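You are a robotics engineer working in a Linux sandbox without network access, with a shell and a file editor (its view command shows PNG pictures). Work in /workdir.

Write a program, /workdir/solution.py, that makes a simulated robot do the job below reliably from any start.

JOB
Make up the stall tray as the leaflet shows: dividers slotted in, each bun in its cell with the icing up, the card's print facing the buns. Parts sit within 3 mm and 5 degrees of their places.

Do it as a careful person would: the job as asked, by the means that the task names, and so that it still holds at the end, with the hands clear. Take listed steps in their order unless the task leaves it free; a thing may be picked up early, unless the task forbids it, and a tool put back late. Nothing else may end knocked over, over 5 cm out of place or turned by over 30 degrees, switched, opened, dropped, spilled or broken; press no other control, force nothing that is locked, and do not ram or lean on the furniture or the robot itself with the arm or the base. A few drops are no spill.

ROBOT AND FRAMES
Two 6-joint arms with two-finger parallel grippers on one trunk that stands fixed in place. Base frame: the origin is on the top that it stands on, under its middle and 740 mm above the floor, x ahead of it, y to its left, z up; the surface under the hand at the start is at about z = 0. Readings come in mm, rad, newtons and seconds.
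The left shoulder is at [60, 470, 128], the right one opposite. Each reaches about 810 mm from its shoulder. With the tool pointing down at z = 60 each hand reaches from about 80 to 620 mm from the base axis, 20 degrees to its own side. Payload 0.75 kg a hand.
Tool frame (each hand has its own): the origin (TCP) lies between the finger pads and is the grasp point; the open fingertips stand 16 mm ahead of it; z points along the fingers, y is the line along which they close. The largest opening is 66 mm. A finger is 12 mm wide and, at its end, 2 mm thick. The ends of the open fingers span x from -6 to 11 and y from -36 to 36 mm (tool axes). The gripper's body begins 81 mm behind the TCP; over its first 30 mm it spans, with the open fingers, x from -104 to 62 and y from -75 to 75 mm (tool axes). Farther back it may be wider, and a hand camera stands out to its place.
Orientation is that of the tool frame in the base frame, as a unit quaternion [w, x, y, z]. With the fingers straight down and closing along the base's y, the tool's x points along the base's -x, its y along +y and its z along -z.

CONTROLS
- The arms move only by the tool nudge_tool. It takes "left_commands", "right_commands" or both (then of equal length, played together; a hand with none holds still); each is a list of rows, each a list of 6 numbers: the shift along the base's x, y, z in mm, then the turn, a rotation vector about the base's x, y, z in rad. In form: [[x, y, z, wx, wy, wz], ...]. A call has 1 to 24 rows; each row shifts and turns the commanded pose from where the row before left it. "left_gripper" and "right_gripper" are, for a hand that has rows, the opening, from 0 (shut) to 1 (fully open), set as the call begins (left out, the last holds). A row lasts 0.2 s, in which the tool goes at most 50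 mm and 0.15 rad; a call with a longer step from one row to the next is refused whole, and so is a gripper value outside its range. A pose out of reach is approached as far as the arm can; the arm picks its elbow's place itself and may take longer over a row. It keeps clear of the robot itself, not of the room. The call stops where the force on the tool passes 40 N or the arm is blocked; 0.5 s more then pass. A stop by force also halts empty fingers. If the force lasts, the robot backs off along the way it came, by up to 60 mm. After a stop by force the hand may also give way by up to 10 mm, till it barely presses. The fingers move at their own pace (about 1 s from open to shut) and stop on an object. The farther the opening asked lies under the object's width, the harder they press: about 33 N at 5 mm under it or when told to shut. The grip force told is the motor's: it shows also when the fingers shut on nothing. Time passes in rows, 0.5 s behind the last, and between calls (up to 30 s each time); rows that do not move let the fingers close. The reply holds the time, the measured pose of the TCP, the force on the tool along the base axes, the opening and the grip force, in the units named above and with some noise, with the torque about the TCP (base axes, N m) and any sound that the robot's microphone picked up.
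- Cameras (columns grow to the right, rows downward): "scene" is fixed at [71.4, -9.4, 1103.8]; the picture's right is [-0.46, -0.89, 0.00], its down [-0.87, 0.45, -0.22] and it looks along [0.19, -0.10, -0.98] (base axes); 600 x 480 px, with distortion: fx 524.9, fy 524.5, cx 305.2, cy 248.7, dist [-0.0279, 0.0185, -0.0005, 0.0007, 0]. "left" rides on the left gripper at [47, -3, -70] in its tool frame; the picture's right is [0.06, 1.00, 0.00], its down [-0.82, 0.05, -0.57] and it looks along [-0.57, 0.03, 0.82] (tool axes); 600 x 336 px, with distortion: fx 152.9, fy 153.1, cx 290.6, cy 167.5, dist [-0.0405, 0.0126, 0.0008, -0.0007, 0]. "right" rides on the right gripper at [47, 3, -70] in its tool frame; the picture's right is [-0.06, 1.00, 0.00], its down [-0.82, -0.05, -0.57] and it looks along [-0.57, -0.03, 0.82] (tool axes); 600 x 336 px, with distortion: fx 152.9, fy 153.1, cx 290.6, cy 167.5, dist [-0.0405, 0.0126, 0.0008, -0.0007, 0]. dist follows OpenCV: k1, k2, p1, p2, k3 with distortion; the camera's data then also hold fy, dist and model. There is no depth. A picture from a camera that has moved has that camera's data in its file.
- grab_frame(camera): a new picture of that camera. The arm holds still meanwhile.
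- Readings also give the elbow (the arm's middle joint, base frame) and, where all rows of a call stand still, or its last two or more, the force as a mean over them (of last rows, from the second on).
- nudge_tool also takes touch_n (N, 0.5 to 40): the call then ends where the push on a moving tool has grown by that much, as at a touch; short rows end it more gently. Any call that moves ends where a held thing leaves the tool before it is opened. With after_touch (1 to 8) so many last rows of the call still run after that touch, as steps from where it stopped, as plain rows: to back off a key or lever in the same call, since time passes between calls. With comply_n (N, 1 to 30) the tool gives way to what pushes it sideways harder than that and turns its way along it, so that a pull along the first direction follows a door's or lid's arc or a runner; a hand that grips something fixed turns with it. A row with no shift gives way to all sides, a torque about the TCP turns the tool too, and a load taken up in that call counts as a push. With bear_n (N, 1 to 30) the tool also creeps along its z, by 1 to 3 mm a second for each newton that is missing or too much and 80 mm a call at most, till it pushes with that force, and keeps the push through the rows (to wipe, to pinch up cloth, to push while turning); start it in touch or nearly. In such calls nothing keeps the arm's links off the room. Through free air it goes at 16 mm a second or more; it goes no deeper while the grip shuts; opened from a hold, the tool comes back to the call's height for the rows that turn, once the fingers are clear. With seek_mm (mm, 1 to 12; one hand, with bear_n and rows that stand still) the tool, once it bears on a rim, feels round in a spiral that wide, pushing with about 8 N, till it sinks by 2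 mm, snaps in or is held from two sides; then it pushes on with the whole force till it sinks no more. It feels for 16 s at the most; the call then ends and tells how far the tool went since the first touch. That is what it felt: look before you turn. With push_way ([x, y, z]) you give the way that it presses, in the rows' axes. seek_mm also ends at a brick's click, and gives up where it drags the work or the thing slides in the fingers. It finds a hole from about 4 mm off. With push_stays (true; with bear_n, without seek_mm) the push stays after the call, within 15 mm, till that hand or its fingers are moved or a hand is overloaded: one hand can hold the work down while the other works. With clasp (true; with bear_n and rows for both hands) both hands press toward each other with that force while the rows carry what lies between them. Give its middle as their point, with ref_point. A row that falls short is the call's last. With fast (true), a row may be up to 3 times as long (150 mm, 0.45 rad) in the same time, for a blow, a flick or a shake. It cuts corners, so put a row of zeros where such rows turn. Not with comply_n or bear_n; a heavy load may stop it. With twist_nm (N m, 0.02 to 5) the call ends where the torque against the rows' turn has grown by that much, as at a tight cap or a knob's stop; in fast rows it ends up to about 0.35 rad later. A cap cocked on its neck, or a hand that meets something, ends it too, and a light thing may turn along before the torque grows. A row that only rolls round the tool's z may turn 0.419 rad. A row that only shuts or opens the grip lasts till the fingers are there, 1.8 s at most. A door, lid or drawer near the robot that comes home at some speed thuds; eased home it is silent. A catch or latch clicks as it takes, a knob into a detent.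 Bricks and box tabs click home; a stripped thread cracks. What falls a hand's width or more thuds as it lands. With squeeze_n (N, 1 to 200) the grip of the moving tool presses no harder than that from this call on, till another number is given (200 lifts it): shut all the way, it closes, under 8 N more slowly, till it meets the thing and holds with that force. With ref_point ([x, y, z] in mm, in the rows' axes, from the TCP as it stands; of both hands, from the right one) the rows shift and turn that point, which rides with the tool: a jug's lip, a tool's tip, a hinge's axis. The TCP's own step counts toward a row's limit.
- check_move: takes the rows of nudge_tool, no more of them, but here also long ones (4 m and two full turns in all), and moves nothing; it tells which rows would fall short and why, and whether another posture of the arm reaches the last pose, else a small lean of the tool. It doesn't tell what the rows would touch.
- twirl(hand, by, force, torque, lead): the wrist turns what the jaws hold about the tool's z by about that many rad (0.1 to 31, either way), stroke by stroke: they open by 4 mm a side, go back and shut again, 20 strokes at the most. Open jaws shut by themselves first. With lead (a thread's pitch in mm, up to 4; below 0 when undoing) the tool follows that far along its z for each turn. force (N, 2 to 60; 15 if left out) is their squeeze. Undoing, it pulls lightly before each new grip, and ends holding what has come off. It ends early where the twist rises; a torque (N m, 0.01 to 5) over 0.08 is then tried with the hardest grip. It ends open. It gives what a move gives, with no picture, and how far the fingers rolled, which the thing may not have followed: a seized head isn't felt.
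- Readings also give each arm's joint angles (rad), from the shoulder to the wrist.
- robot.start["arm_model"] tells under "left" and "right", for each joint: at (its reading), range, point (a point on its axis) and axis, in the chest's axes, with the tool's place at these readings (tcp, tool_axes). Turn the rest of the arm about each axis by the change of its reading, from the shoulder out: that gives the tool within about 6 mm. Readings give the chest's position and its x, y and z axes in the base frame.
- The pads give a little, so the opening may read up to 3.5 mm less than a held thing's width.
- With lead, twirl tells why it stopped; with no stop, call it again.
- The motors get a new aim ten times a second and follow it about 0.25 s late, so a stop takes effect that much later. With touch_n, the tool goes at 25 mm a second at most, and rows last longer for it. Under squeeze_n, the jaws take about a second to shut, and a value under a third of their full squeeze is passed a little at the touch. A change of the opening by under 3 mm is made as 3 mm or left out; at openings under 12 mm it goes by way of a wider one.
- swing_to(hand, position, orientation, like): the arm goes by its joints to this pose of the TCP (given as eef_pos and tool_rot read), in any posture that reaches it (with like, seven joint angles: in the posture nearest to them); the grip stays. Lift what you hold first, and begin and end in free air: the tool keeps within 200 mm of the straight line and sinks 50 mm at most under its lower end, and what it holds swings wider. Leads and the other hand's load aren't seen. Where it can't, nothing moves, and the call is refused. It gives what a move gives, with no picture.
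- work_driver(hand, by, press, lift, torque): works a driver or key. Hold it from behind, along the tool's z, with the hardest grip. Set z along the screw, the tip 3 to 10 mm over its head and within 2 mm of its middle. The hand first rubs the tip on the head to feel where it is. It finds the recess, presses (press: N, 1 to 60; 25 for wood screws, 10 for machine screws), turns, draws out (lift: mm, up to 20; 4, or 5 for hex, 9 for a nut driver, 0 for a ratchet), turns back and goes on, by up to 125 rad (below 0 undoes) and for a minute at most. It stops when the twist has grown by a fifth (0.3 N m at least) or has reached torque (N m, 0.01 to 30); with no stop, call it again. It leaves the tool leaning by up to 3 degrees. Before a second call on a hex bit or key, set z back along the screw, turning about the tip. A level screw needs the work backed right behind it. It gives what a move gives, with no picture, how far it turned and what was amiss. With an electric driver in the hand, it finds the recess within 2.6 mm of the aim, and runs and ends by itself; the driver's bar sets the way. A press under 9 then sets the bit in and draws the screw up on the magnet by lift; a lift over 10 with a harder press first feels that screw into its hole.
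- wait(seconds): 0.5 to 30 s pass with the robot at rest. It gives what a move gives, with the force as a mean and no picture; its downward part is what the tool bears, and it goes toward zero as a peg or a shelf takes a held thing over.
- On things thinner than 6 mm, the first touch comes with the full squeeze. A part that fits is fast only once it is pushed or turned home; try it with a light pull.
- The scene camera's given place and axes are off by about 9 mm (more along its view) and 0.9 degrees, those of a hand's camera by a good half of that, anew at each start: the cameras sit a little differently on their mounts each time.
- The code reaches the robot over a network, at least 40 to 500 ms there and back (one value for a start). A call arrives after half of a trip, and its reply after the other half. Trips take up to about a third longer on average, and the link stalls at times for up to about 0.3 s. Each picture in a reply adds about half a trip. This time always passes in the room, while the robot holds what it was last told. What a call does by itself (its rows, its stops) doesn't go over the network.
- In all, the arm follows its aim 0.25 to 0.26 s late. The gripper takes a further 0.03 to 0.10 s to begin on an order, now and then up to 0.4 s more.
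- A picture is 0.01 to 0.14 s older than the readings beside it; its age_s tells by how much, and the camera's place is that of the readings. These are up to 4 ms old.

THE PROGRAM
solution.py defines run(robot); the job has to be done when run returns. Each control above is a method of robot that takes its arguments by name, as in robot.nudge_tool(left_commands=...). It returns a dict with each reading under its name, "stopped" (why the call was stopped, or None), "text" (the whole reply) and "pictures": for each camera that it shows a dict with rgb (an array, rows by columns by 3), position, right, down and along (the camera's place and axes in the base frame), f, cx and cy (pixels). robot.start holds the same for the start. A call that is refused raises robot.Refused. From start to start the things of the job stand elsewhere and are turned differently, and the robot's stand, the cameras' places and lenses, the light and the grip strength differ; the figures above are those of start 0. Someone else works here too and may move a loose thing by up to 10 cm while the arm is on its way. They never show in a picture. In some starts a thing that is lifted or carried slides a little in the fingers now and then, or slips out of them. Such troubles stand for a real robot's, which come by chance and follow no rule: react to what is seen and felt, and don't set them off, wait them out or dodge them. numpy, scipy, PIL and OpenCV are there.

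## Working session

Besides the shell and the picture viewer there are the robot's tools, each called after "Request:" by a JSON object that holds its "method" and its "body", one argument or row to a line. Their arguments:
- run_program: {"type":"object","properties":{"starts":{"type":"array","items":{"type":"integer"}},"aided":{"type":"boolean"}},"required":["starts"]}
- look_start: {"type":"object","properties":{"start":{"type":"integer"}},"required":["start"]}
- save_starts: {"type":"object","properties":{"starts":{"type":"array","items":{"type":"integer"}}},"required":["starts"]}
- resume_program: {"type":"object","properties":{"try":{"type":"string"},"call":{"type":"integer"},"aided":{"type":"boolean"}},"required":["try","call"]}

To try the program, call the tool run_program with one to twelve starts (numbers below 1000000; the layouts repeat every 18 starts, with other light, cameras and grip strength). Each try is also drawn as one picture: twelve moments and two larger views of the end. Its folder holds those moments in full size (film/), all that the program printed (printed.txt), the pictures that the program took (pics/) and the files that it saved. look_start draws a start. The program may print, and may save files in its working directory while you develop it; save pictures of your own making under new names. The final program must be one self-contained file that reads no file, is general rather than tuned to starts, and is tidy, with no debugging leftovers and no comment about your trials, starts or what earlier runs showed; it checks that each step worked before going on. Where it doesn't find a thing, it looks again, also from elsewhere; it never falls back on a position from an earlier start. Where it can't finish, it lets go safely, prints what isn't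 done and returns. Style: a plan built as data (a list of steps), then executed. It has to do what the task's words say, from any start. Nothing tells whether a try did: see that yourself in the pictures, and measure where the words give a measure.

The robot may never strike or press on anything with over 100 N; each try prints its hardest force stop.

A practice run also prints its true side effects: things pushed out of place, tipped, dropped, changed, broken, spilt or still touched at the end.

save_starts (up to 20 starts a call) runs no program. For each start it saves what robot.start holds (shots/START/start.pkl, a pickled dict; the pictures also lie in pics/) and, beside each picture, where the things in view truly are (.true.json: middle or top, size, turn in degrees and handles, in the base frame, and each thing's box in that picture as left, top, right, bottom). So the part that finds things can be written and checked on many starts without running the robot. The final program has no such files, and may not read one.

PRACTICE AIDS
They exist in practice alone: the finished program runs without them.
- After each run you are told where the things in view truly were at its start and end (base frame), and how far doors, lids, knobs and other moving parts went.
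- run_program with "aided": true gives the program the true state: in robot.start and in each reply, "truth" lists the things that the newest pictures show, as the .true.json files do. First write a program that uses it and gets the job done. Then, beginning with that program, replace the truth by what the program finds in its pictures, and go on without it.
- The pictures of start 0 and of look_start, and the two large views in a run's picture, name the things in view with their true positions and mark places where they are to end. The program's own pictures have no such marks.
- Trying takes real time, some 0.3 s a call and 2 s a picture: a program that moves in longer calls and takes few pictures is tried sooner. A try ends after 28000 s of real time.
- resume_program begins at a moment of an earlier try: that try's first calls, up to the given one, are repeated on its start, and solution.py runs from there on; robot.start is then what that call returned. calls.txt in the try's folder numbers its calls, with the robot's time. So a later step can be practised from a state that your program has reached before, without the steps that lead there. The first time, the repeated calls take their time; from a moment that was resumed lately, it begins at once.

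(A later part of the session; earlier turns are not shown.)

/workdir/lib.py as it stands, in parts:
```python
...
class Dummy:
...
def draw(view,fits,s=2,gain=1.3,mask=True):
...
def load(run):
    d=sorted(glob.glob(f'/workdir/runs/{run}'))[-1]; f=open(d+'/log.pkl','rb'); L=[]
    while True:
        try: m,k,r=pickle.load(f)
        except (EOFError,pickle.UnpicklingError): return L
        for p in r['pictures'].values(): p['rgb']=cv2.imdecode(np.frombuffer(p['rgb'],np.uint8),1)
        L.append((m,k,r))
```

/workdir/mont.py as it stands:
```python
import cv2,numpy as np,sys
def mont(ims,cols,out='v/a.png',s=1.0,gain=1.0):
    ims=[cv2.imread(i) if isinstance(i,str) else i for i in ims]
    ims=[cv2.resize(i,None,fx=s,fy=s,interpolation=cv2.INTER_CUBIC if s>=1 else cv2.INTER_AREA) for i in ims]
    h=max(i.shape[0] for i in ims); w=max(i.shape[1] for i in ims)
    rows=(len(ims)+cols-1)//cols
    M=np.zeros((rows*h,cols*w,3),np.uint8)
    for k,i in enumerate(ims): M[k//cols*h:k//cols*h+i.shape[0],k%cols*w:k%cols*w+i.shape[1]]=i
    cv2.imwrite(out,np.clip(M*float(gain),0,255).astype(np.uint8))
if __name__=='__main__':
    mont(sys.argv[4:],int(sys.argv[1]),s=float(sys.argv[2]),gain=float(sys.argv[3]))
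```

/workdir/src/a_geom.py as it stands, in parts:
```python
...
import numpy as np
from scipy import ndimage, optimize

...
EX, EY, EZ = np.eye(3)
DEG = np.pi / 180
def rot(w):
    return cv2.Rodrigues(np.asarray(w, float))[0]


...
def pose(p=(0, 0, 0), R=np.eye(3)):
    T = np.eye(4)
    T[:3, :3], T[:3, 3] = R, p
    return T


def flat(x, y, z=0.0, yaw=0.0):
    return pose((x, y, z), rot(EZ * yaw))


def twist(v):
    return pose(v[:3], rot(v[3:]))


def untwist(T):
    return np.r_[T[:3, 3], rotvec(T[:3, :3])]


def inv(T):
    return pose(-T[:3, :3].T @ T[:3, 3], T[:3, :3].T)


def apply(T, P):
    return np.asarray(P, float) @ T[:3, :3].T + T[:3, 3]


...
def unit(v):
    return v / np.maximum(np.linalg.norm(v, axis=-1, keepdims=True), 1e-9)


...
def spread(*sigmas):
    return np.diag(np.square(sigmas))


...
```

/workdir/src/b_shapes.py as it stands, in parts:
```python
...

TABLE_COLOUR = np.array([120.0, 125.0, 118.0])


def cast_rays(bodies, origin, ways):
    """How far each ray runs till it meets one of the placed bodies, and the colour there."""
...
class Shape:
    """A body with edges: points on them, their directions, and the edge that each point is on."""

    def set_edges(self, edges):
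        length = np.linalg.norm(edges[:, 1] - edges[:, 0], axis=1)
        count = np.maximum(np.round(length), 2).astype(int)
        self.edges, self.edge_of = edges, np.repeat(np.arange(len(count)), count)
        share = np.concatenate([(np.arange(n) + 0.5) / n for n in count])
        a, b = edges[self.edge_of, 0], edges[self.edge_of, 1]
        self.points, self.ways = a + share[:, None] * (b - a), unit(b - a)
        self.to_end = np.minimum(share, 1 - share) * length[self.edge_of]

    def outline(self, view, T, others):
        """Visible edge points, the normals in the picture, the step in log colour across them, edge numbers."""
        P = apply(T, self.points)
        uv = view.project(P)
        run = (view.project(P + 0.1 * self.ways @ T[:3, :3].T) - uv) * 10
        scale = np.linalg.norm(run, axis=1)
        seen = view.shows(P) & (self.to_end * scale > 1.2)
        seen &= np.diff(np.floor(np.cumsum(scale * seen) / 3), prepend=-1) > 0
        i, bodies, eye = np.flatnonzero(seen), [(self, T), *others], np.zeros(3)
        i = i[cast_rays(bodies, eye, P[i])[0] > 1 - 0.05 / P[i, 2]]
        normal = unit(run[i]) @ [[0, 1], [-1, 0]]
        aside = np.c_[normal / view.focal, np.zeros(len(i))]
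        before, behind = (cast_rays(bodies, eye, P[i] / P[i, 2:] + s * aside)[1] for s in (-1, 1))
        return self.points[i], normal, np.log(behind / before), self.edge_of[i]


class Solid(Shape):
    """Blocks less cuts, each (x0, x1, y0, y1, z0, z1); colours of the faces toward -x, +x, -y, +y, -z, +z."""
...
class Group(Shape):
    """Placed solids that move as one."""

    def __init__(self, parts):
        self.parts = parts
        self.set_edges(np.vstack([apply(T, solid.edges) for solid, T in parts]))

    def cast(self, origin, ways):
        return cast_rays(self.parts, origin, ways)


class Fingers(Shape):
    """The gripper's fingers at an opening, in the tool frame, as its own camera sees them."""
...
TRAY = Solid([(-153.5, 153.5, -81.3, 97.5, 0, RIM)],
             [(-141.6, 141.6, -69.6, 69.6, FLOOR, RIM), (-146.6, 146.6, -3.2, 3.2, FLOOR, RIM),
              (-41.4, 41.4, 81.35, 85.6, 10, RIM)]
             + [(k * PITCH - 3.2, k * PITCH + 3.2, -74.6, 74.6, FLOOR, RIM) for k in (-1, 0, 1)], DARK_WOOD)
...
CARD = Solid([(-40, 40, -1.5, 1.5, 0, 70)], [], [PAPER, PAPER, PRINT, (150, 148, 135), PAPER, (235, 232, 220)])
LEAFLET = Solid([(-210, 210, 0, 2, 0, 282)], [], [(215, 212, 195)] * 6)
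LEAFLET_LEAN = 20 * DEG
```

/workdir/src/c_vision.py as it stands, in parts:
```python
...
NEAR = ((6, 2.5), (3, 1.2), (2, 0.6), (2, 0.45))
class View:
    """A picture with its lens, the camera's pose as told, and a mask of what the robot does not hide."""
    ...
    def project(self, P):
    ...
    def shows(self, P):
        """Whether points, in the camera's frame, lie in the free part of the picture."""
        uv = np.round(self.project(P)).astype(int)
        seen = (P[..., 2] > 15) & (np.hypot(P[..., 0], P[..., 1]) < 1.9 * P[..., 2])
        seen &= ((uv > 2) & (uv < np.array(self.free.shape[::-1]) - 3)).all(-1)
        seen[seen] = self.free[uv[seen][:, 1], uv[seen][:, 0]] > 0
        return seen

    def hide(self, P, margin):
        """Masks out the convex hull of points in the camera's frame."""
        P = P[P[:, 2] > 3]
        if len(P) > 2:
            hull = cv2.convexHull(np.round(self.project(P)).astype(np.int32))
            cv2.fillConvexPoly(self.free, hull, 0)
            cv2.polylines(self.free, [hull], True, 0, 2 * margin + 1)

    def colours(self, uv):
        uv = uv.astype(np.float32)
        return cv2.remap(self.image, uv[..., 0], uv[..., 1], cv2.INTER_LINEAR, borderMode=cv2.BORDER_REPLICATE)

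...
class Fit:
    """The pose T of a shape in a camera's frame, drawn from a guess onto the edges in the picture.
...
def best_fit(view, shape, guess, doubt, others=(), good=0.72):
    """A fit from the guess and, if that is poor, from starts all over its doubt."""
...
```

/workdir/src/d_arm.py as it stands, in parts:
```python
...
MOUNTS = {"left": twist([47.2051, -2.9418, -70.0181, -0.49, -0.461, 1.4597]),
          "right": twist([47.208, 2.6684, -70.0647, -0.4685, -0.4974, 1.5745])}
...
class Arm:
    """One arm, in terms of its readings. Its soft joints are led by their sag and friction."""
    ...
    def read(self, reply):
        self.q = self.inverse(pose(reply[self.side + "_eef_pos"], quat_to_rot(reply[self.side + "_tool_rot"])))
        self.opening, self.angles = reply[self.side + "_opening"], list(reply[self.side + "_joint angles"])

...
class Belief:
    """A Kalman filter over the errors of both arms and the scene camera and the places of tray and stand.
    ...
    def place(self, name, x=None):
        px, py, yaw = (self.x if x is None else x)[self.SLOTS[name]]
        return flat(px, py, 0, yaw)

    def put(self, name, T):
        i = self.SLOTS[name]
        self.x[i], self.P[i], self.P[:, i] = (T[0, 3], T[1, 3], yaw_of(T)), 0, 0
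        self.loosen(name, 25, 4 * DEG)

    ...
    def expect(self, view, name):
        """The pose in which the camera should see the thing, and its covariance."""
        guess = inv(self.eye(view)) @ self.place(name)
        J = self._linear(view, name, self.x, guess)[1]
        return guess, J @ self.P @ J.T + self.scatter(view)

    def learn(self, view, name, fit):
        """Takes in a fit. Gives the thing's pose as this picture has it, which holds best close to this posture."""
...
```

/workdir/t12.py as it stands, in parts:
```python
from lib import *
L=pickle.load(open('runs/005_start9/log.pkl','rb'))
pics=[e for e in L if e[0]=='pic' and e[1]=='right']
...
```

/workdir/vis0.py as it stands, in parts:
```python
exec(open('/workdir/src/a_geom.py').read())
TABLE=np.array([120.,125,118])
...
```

View /workdir/v/a.png

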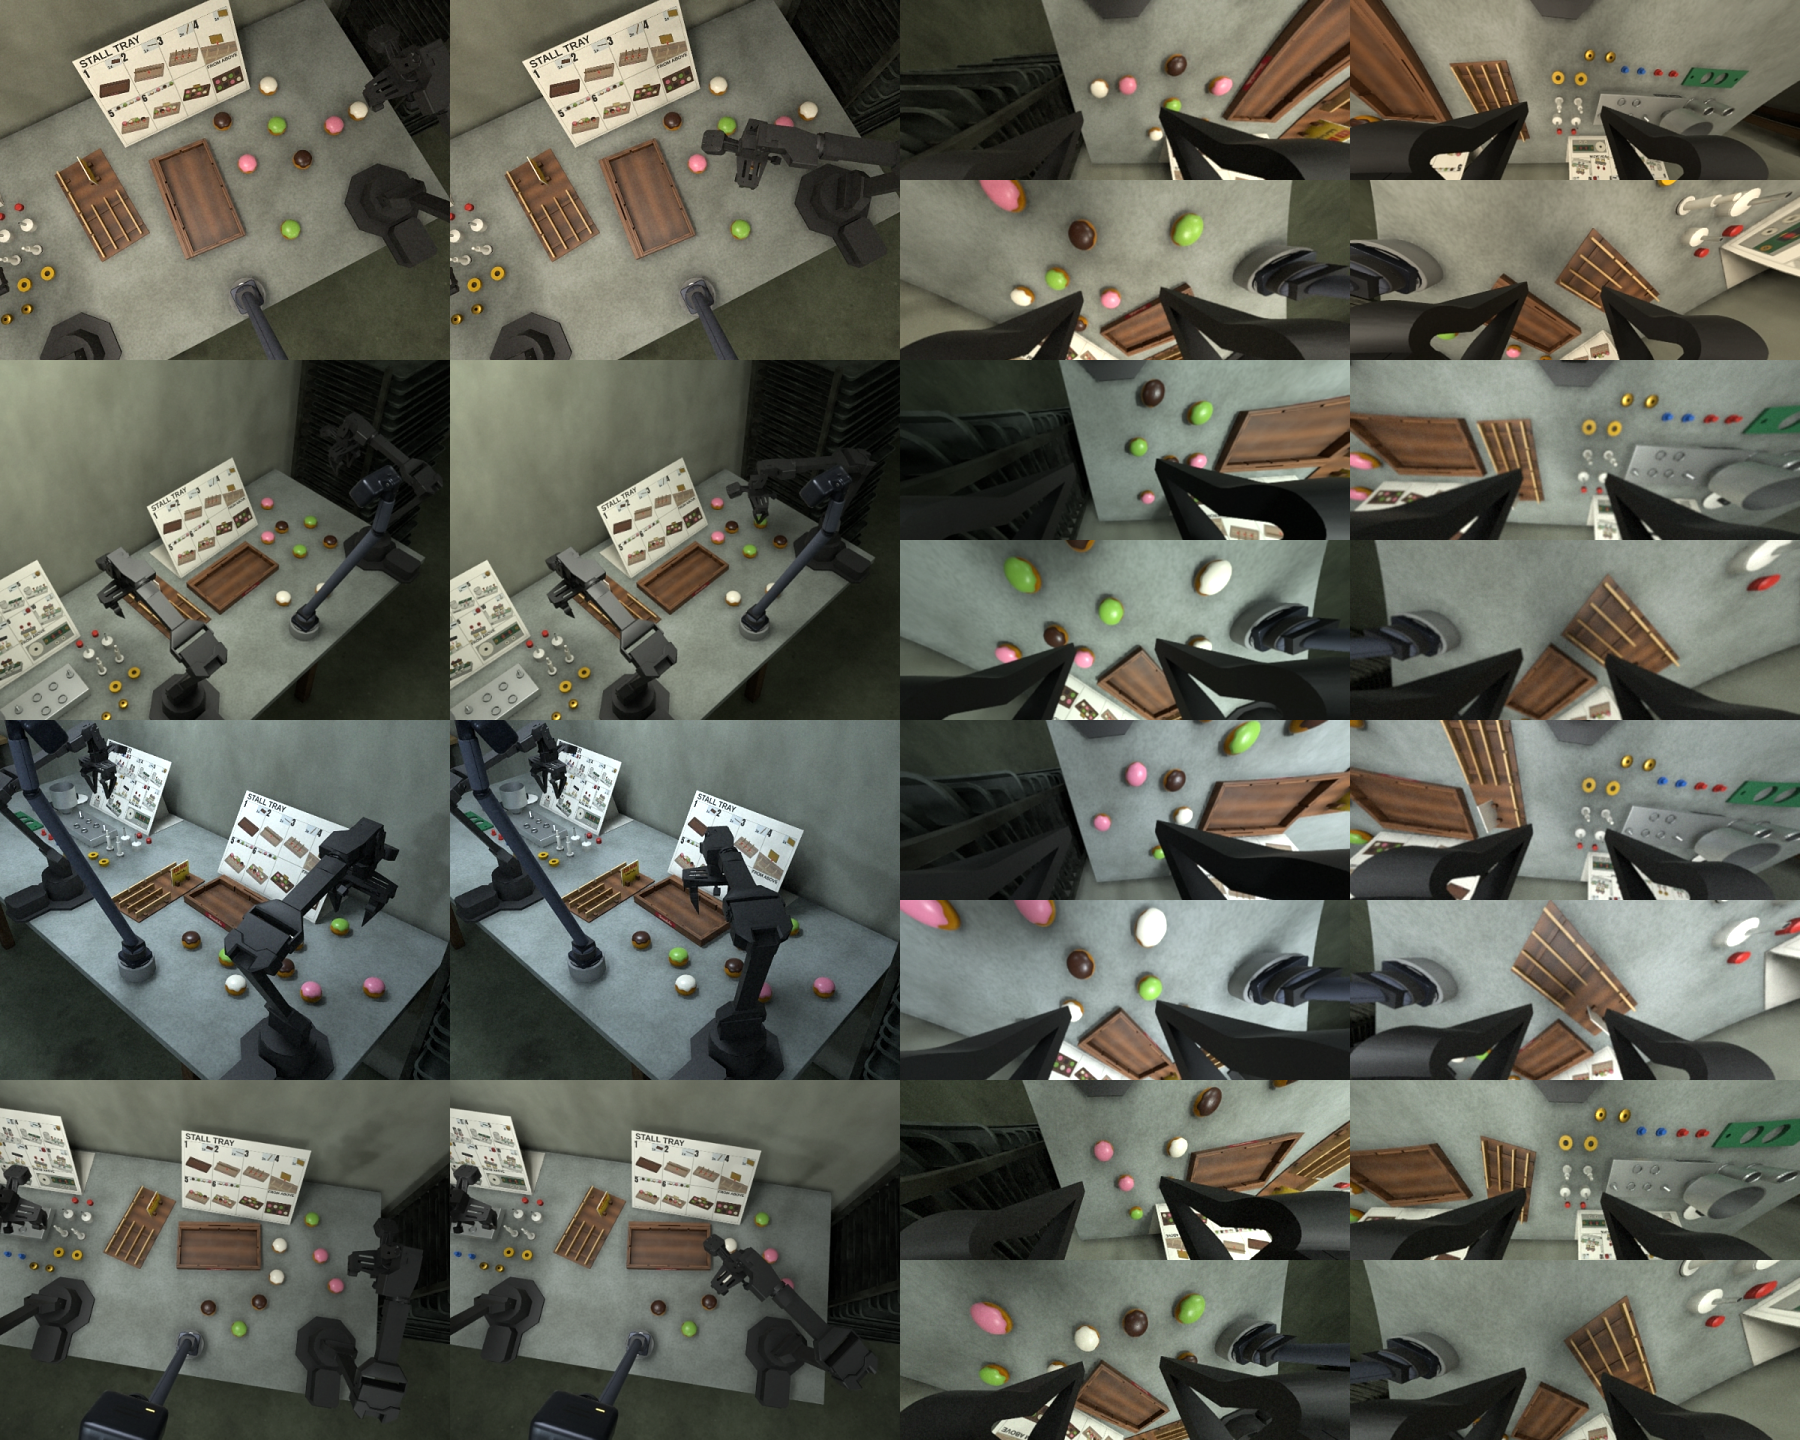

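```bash
cd /workdir && cat > t15.py <<'E'
from lib import *
L=pickle.load(open('runs/005_start9/log.pkl','rb'))
st=L[0][1]; arms={h:Arm(Dummy(st),h) for h in MOUNTS}; B=Belief(arms)
pics=[e for e in L if e[0]=='pic' and e[1]=='right']
a=arms['right']; a.mount=MOUNTS['right']@twist(np.r_[-2.58,4.44,-1.95,np.array([-0.73,-0.16,0.21])*DEG])
B.put('tray',flat(367,-43,0,-82*DEG)@flat(0,-8))
vs=[]
for k,e in enumerate(pics[:41]):
    v=View('right',e[2]['pictures']['right']); t=time.time()
    for H in Fingers(66).hulls: v.hide(apply(inv(a.mount),H),2)
    g,D=B.expect(v,'tray'); f=best_fit(v,TRAY,g,D); m=untwist(inv(g)@f.T)
    loc=B.learn(v,'tray',f); vs.append((v,f))
    if k<3 or k>20: print(k,'%.2f'%f.score,f.count,m*[1,1,1,57,57,57],np.sqrt(np.diag(D))*[1,1,1,57,57,57],untwist(inv(B.place('tray'))@loc)[:3],'%.2f'%(time.time()-t))
print(B.x[14:22]/DEG,B.x[22:25],B.x[25:28]/DEG,B.x[34:36],B.x[36]/DEG)
ims=[]
for bun in([402,-267],[281,-269],[181,-218],[133,-43]):
  for v,f in vs[::1]:
    E=B.place('tray')@inv(f.T); c=apply(inv(E),[*bun,19]); d=np.r_[bun,19]-E[:3,3]; el=np.degrees(np.arctan2(-d[2],np.hypot(*d[:2])))
    if v.shows(c[None])[0] and np.linalg.norm(d)<290 and (len(ims)==0 or abs(el-last)>3):
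        last=el; z=unit(d); x=unit(np.cross(z,EZ)); y=np.cross(z,x); U,V=np.meshgrid(np.arange(-40,40,.25),np.arange(-40,40,.25))
        im=np.clip(v.colours(v.project(apply(inv(E),np.r_[bun,19]+U[...,None]*x+V[...,None]*y)))[...,::-1]*1.5,0,255).astype(np.uint8).copy()
        b=np.hypot(28*np.sin(el*DEG),19*np.cos(el*DEG)); cv2.ellipse(im,(160,160),(112,int(b*4)),0,0,360,(0,0,255),1); cv2.putText(im,'%d %d'%(el,np.linalg.norm(d)),(5,20),0,.6,(0,255,255)); ims.append((el,im))
ims.sort(key=lambda t:t[0]); mont([i for e,i in ims[:15]],5)
E
python3 t15.py
```

```text
0 0.77 503 [10.71  9.17 -4.07  3.28 -3.91  0.21] [30.09 30.16 16.58  2.73  2.76  4.64] [-0. -0. -0.] 0.10
1 0.76 505 [-0.15  0.03 -0.11 -0.37 -0.2  -0.07] [0.74 0.72 0.73 0.29 0.22 0.21] [-0.04  0.03 -0.14] 0.05
2 0.76 500 [-0.13  0.14  0.06 -0.16 -0.13 -0.09] [0.65 0.63 0.63 0.22 0.19 0.19] [-0.05  0.09 -0.01] 0.05
21 0.76 501 [-0.02  0.15 -0.05  0.07 -0.12 -0.01] [0.51 0.51 0.51 0.16 0.15 0.15] [ 0.    0.13 -0.02] 0.05
22 0.80 625 [-0.51 -1.48 -0.15 -0.73 -0.36  0.17] [1.51 1.49 0.62 0.4  0.39 0.16] [-0.2   0.01  0.12] 0.06
23 0.79 530 [ 0.68 -0.29  0.23 -0.24  0.08  0.02] [0.68 0.61 0.55 0.18 0.18 0.16] [ 0.37 -0.12  0.15] 0.06
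24 0.73 497 [ 0.13  0.58 -0.76 -0.23 -0.19 -0.02] [0.87 0.76 1.08 0.22 0.2  0.16] [ 0.08  0.36 -0.13] 0.05
25 0.79 447 [-0.53  0.12  1.38  0.09 -0.28  0.03] [0.88 0.78 0.55 0.22 0.24 0.16] [-0.1   0.12  1.14] 0.05
26 0.83 446 [ 0.19 -0.53 -0.04  0.11  0.2   0.17] [0.56 0.59 0.52 0.17 0.17 0.15] [ 0.1  -0.35 -0.01] 0.05
27 0.79 519 [ 0.06  0.36 -0.37  0.21 -0.09 -0.08] [0.52 0.52 0.51 0.16 0.15 0.15] [ 0.04  0.31 -0.23] 0.05
28 0.78 538 [-0.19 -0.04  0.71 -0.04 -0.06  0.1 ] [0.61 0.58 0.53 0.18 0.18 0.15] [-0.1  -0.04  0.61] 0.05
29 0.79 516 [ 0.6   0.83  0.4  -0.22  0.01  0.46] [0.78 0.8  0.69 0.21 0.19 0.16] [0.44 0.38 0.15] 0.05
30 0.80 517 [ 0.3   0.39 -0.19 -0.2  -0.02  0.42] [0.62 0.62 0.6  0.19 0.18 0.16] [ 0.24  0.25 -0.15] 0.05
31 0.80 636 [-0.09  0.11  0.69 -0.23  0.2   0.11] [0.55 0.57 0.55 0.17 0.17 0.15] [-0.06  0.1   0.5 ] 0.06
32 0.79 724 [-0.66  0.54  0.7  -0.12  0.07  0.07] [0.54 0.57 0.53 0.16 0.16 0.15] [-0.58  0.49  0.6 ] 0.06
33 0.81 684 [ 0.14 -0.46  0.18 -0.27 -0.   -0.06] [0.6  0.63 0.53 0.17 0.18 0.15] [ 0.08 -0.3   0.16] 0.06
34 0.82 740 [ 0.18  0.61  0.88 -0.06  0.08 -0.03] [0.66 0.59 0.58 0.17 0.17 0.15] [0.15 0.33 0.59] 0.06
35 0.79 632 [-0.67  0.29  0.26 -0.17 -0.02  0.06] [0.54 0.54 0.52 0.16 0.16 0.15] [-0.57  0.24  0.23] 0.05
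36 0.77 613 [-0.36 -0.2   0.14  0.09 -0.1  -0.09] [0.56 0.54 0.51 0.17 0.16 0.15] [-0.28 -0.17  0.14] 0.05
37 0.75 598 [-0.14  0.5  -0.48  0.02 -0.12  0.19] [0.54 0.57 0.55 0.17 0.16 0.15] [-0.1   0.38 -0.39] 0.05
38 0.76 536 [-0.17 -0.2   0.17 -0.03 -0.05  0.02] [0.55 0.55 0.52 0.17 0.16 0.15] [-0.14 -0.16  0.16] 0.05
39 0.77 562 [ 0.59  0.32 -0.27 -0.06 -0.11 -0.23] [0.57 0.59 0.54 0.16 0.16 0.15] [ 0.46  0.23 -0.2 ] 0.05
40 0.72 789 [ 0.34  1.59 -0.67 -0.   -0.21  0.56] [0.55 0.61 0.56 0.16 0.16 0.15] [ 0.49  1.07 -0.53] 1.66
[-0.18 -0.08 -0.02  4.71 -0.82 -1.85 -0.12 -0.05] [ 0.66  0.57 -1.42] [ 0.19  0.07 -0.02] [351.13 -32.73] -80.76886879713487
```

View /workdir/v/a.png

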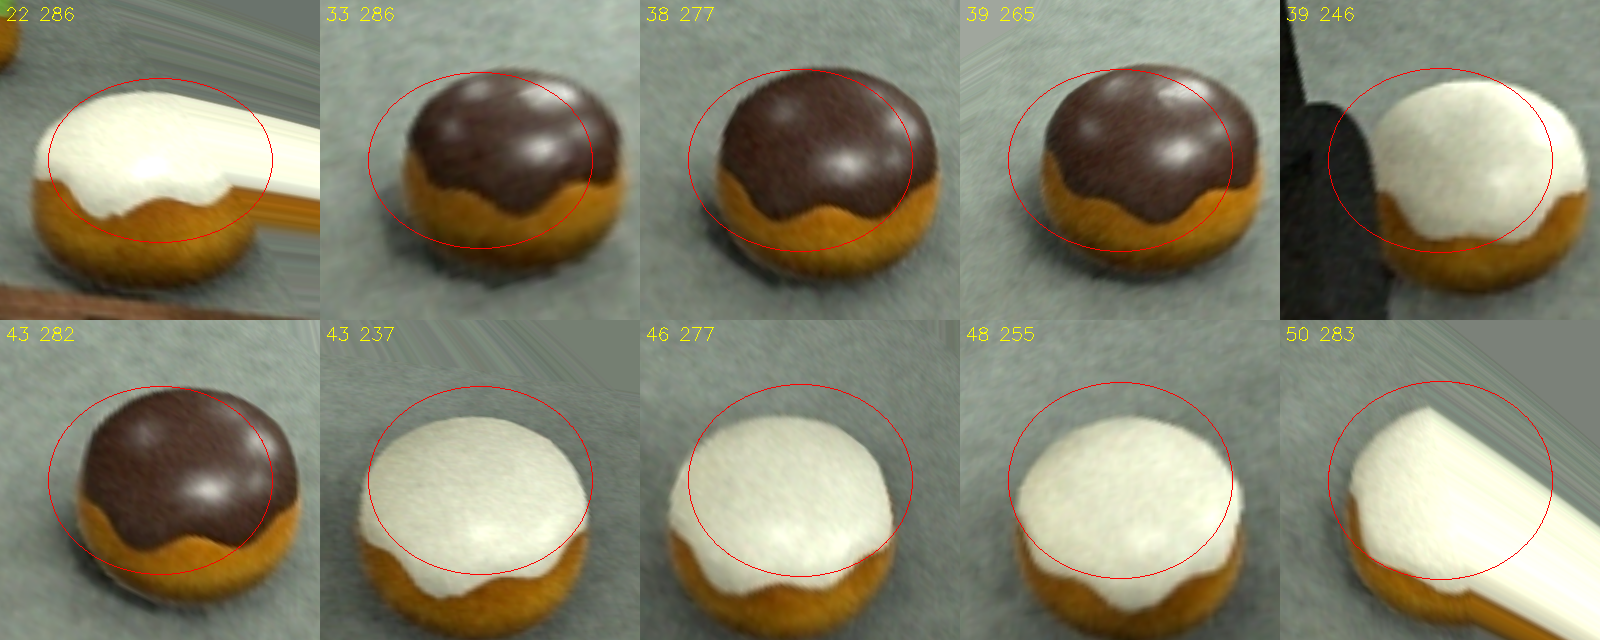

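```bash
cd /workdir && python3 - <<'E'
s=open('src/b_shapes.py').read()
s=s.replace('''    def outline(self, view, T, others):
        """Visible edge points, the normals in the picture, the step in log colour across them, edge numbers."""
        P = apply(T, self.points)
        uv = view.project(P)
        run = (view.project(P + 0.1 * self.ways @ T[:3, :3].T) - uv) * 10
        scale = np.linalg.norm(run, axis=1)
        seen = view.shows(P) & (self.to_end * scale > 1.2)
        seen &= np.diff(np.floor(np.cumsum(scale * seen) / 3), prepend=-1) > 0
        i, bodies, eye = np.flatnonzero(seen), [(self, T), *others], np.zeros(3)
        i = i[cast_rays(bodies, eye, P[i])[0] > 1 - 0.05 / P[i, 2]]
        normal = unit(run[i]) @ [[0, 1], [-1, 0]]
        aside = np.c_[normal / view.focal, np.zeros(len(i))]
        before, behind = (cast_rays(bodies, eye, P[i] / P[i, 2:] + s * aside)[1] for s in (-1, 1))
        return self.points[i], normal, np.log(behind / before), self.edge_of[i]
''','''    def outline(self, view, T, others):
        """Visible edge points, the normals in the picture, the step in log colour across them, edge numbers."""
        P = apply(T, self.points)
        uv = view.project(P)
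        run = (view.project(P + 0.1 * self.ways @ T[:3, :3].T) - uv) * 10
        scale = np.linalg.norm(run, axis=1)
        seen = view.shows(P) & (self.to_end * scale > 1.2)
        seen &= np.diff(np.floor(np.cumsum(scale * seen) / self.SPACING), prepend=-1) > 0
        i, bodies, eye = np.flatnonzero(seen), [(self, T), *others], np.zeros(3)
        i = i[cast_rays(bodies if self.HIDES_ITSELF else others, eye, P[i])[0] > 1 - 0.05 / P[i, 2]]
        normal = unit(run[i]) @ [[0, 1], [-1, 0]]
        aside = np.c_[normal / view.focal, np.zeros(len(i))] * self.ASIDE
        before, behind = (cast_rays(bodies, eye, P[i] / P[i, 2:] + s * aside)[1] for s in (-1, 1))
        return self.points[i], normal, np.log(behind / before), self.edge_of[i]
''').replace('''    """A body with edges: points on them, their directions, and the edge that each point is on."""
''','''    """A body with edges: points on them, their directions, and the edge that each point is on."""

    SPACING, ASIDE, HIDES_ITSELF = 3, 1, True
''')
s=s.replace('''    """Placed solids that move as one."""

    def __init__(self, parts):
        self.parts = parts
        self.set_edges(np.vstack([apply(T, solid.edges) for solid, T in parts]))

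    def cast(self, origin, ways):
        return cast_rays(self.parts, origin, ways)
''','''    """Placed solids that move as one, with riders whose own edges are left out."""

    def __init__(self, parts, riders=()):
        self.parts = [*parts, *riders]
        self.set_edges(np.vstack([apply(T, solid.edges) for solid, T in parts]))

    def cast(self, origin, ways):
        return cast_rays(self.parts, origin, ways)


class Dome(Shape):
    """A bun, with its origin at its middle and the icing toward z."""

    SPACING, ASIDE, HIDES_ITSELF = 2, 2, False
    RADIUS, HALF_HEIGHT, WAIST, POWERS, ICED = 27.8, 19.0, -4.0, (3.0, 2.3), 3.0

    def __init__(self, icing):
        self.colours = np.array([CRUST, icing], float)
        self.bounds = np.outer([-1, 1], [self.RADIUS, self.RADIUS, self.HALF_HEIGHT])
        self.skin = self._skin(72, 41)
        self.faces = np.unique(spatial.ConvexHull(self._skin(20, 11)).equations.round(4), axis=0)

    def _skin(self, around, up):
        turn, rise = np.meshgrid(np.arange(around) * 2 * np.pi / around, np.linspace(-1.4, 1.4, up))
        power = np.where(rise < 0, *self.POWERS)
        scale = (np.cos(rise) ** power + np.abs(np.sin(rise)) ** power) ** (-1 / power)
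        r, z = self.RADIUS * np.cos(rise) * scale, np.sin(rise) * scale
        z = self.WAIST + z * (self.HALF_HEIGHT - np.sign(z) * self.WAIST)
        return np.stack([r * np.cos(turn), r * np.sin(turn), z], -1).reshape(-1, 3)

    def outline(self, view, T, others):
        P = apply(T, self.skin)
        rim = cv2.convexHull((P[:, :2] / np.maximum(P[:, 2:], 1)).astype(np.float32), returnPoints=False).ravel()
        self.points = self.skin[rim]
        run = (np.roll(self.points, -1, axis=0) - np.roll(self.points, 1, axis=0)) / 2
        self.ways, self.to_end, self.edge_of = run, np.full(len(rim), 99), np.arange(len(rim)) * 6 // len(rim)
        return super().outline(view, T, others)

    def cast(self, origin, ways):
        rate, height = ways @ self.faces[:, :3].T, self.faces[:, :3] @ origin + self.faces[:, 3]
        t = -height / np.where(np.abs(rate) < 1e-9, 1e-9, rate)
        enter, leave = np.where(rate < 0, t, -1e9).max(1), np.where(rate < 0, 1e9, t).min(1)
        iced = origin[2] + enter * ways[:, 2] > self.ICED
        return np.where((enter > 0) & (enter < leave), enter, np.inf), self.colours[iced.astype(int)]

    def distance(self, P):
        return (P @ self.faces[:, :3].T + self.faces[:, 3]).max(1)
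''').replace('''TABLE_COLOUR = np.array([120.0, 125.0, 118.0])
''','''TABLE_COLOUR, CRUST = np.array([120.0, 125.0, 118.0]), (130, 80, 15)
''')
s=s.replace('''LEAFLET = Solid([(-210, 210, 0, 2, 0, 282)], [], [(215, 212, 195)] * 6)
LEAFLET_LEAN = 20 * DEG
''','''BUNS = {"strawberry": Dome((215, 115, 135)), "vanilla": Dome((210, 208, 190)), "pandan": Dome((120, 180, 70)),
        "chocolate": Dome((55, 36, 30))}
LEAFLET = Solid([(0, 1, -210, 210, 0, 282)], [], [(215, 212, 195)] * 6)
LEAFLET_LEAN = pose(R=rot(EY * 20 * DEG))
''')
open('src/b_shapes.py','w').write(s)
s=open('src/a_geom.py').read().replace('from scipy import ndimage, optimize','from scipy import ndimage, optimize, spatial'); open('src/a_geom.py','w').write(s)
E
cat > t16.py <<'E'
exec(open('t15.py').read().split('ims=[]')[0].replace("if k<3 or k>20","if 0"))
obs=[]
for bun,fl in(([402,-267],'vanilla'),([281,-269],'vanilla'),([181,-218],'chocolate'),([133,-43],'chocolate')):
  for v,f in vs[20:40]:
    E=B.place('tray')@inv(f.T); W=B.place('tray')@inv(flat(367,-43,0,-81.6*DEG)@flat(0,-8))@flat(*bun,19); g=inv(E)@W; d=W[:3,3]-E[:3,3]; el=np.degrees(np.arctan2(-d[2],np.hypot(*d[:2])))
    if v.shows(g[None,:3,3])[0] and np.linalg.norm(d)<300: obs.append((v,E,W,fl,el))
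def test(p,show=False):
    Dome.RADIUS,Dome.WAIST,Dome.POWERS=p[0],p[1],tuple(p[2:4]); sc=[];ims=[]
    D={fl:Dome(BUNS[fl].colours[1]) for fl in('vanilla','chocolate')}
    for v,E,W,fl,el in obs:
        f=Fit(v,D[fl],inv(E)@W,spread(5,5,.3,1e-3,1e-3,1e-3),(),NEAR+((2,.3),)); sc.append(f.score)
        if show:
            print(fl,round(el),f.count,'%.2f'%f.score,(E@f.T)[:3,3]); u=(v.project(f.T[:3,3])*4).astype(int); im=np.pad(draw(v,[f],4,mask=False),((160,160),(200,200),(0,0))); ims.append(im[u[1]:u[1]+320,u[0]:u[0]+400])
    if show: mont(ims[:15],5,s=.9)
    return -np.mean(sc)
r=optimize.minimize(test,[27.8,-4,3,2.3],method='Nelder-Mead',options=dict(maxfev=70,initial_simplex=np.array([27.8,-4,3,2.3])+np.vstack([np.zeros(4),np.diag([-.5,-3,.8,.3])])));print(r.x,r.fun); test(r.x,True)
E
python3 t16.py
```

```text
[-0.18 -0.08 -0.02  4.71 -0.82 -1.85 -0.12 -0.05] [ 0.66  0.57 -1.42] [ 0.19  0.07 -0.02] [351.13 -32.73] -80.76886879713487
[26.7  -0.29  4.32  2.87] -0.6934500077651226
vanilla 49 92 0.65 [ 399.21 -252.63   19.24]
vanilla 51 65 0.69 [ 399.2  -253.04   19.21]
vanilla 46 87 0.61 [ 398.73 -252.91   19.11]
vanilla 36 48 0.74 [ 398.92 -252.42   19.04]
vanilla 49 64 0.62 [ 399.43 -252.93   18.99]
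vanilla 49 63 0.68 [ 399.63 -253.14   18.87]
vanilla 46 109 0.67 [ 399.57 -253.1    19.  ]
vanilla 44 112 0.68 [ 399.47 -252.91   18.83]
vanilla 51 83 0.65 [ 399.66 -252.72   19.25]
vanilla 35 63 0.73 [ 399.13 -252.55   19.05]
vanilla 40 59 0.81 [ 279.37 -257.83   19.22]
vanilla 43 89 0.73 [ 279.08 -258.4    19.  ]
chocolate 43 92 0.67 [ 177.53 -210.81   19.16]
chocolate 43 87 0.67 [ 177.05 -211.63   18.96]
chocolate 39 97 0.63 [ 176.24 -212.7    18.93]
chocolate 33 63 0.72 [ 178.24 -209.64   19.  ]
chocolate 39 106 0.66 [ 178.03 -210.8    18.97]
chocolate 35 39 0.76 [ 178.36 -210.4    18.96]
chocolate 50 72 0.78 [124.69 -35.98  19.09]
chocolate 36 45 0.70 [126.45 -36.36  18.74]
```

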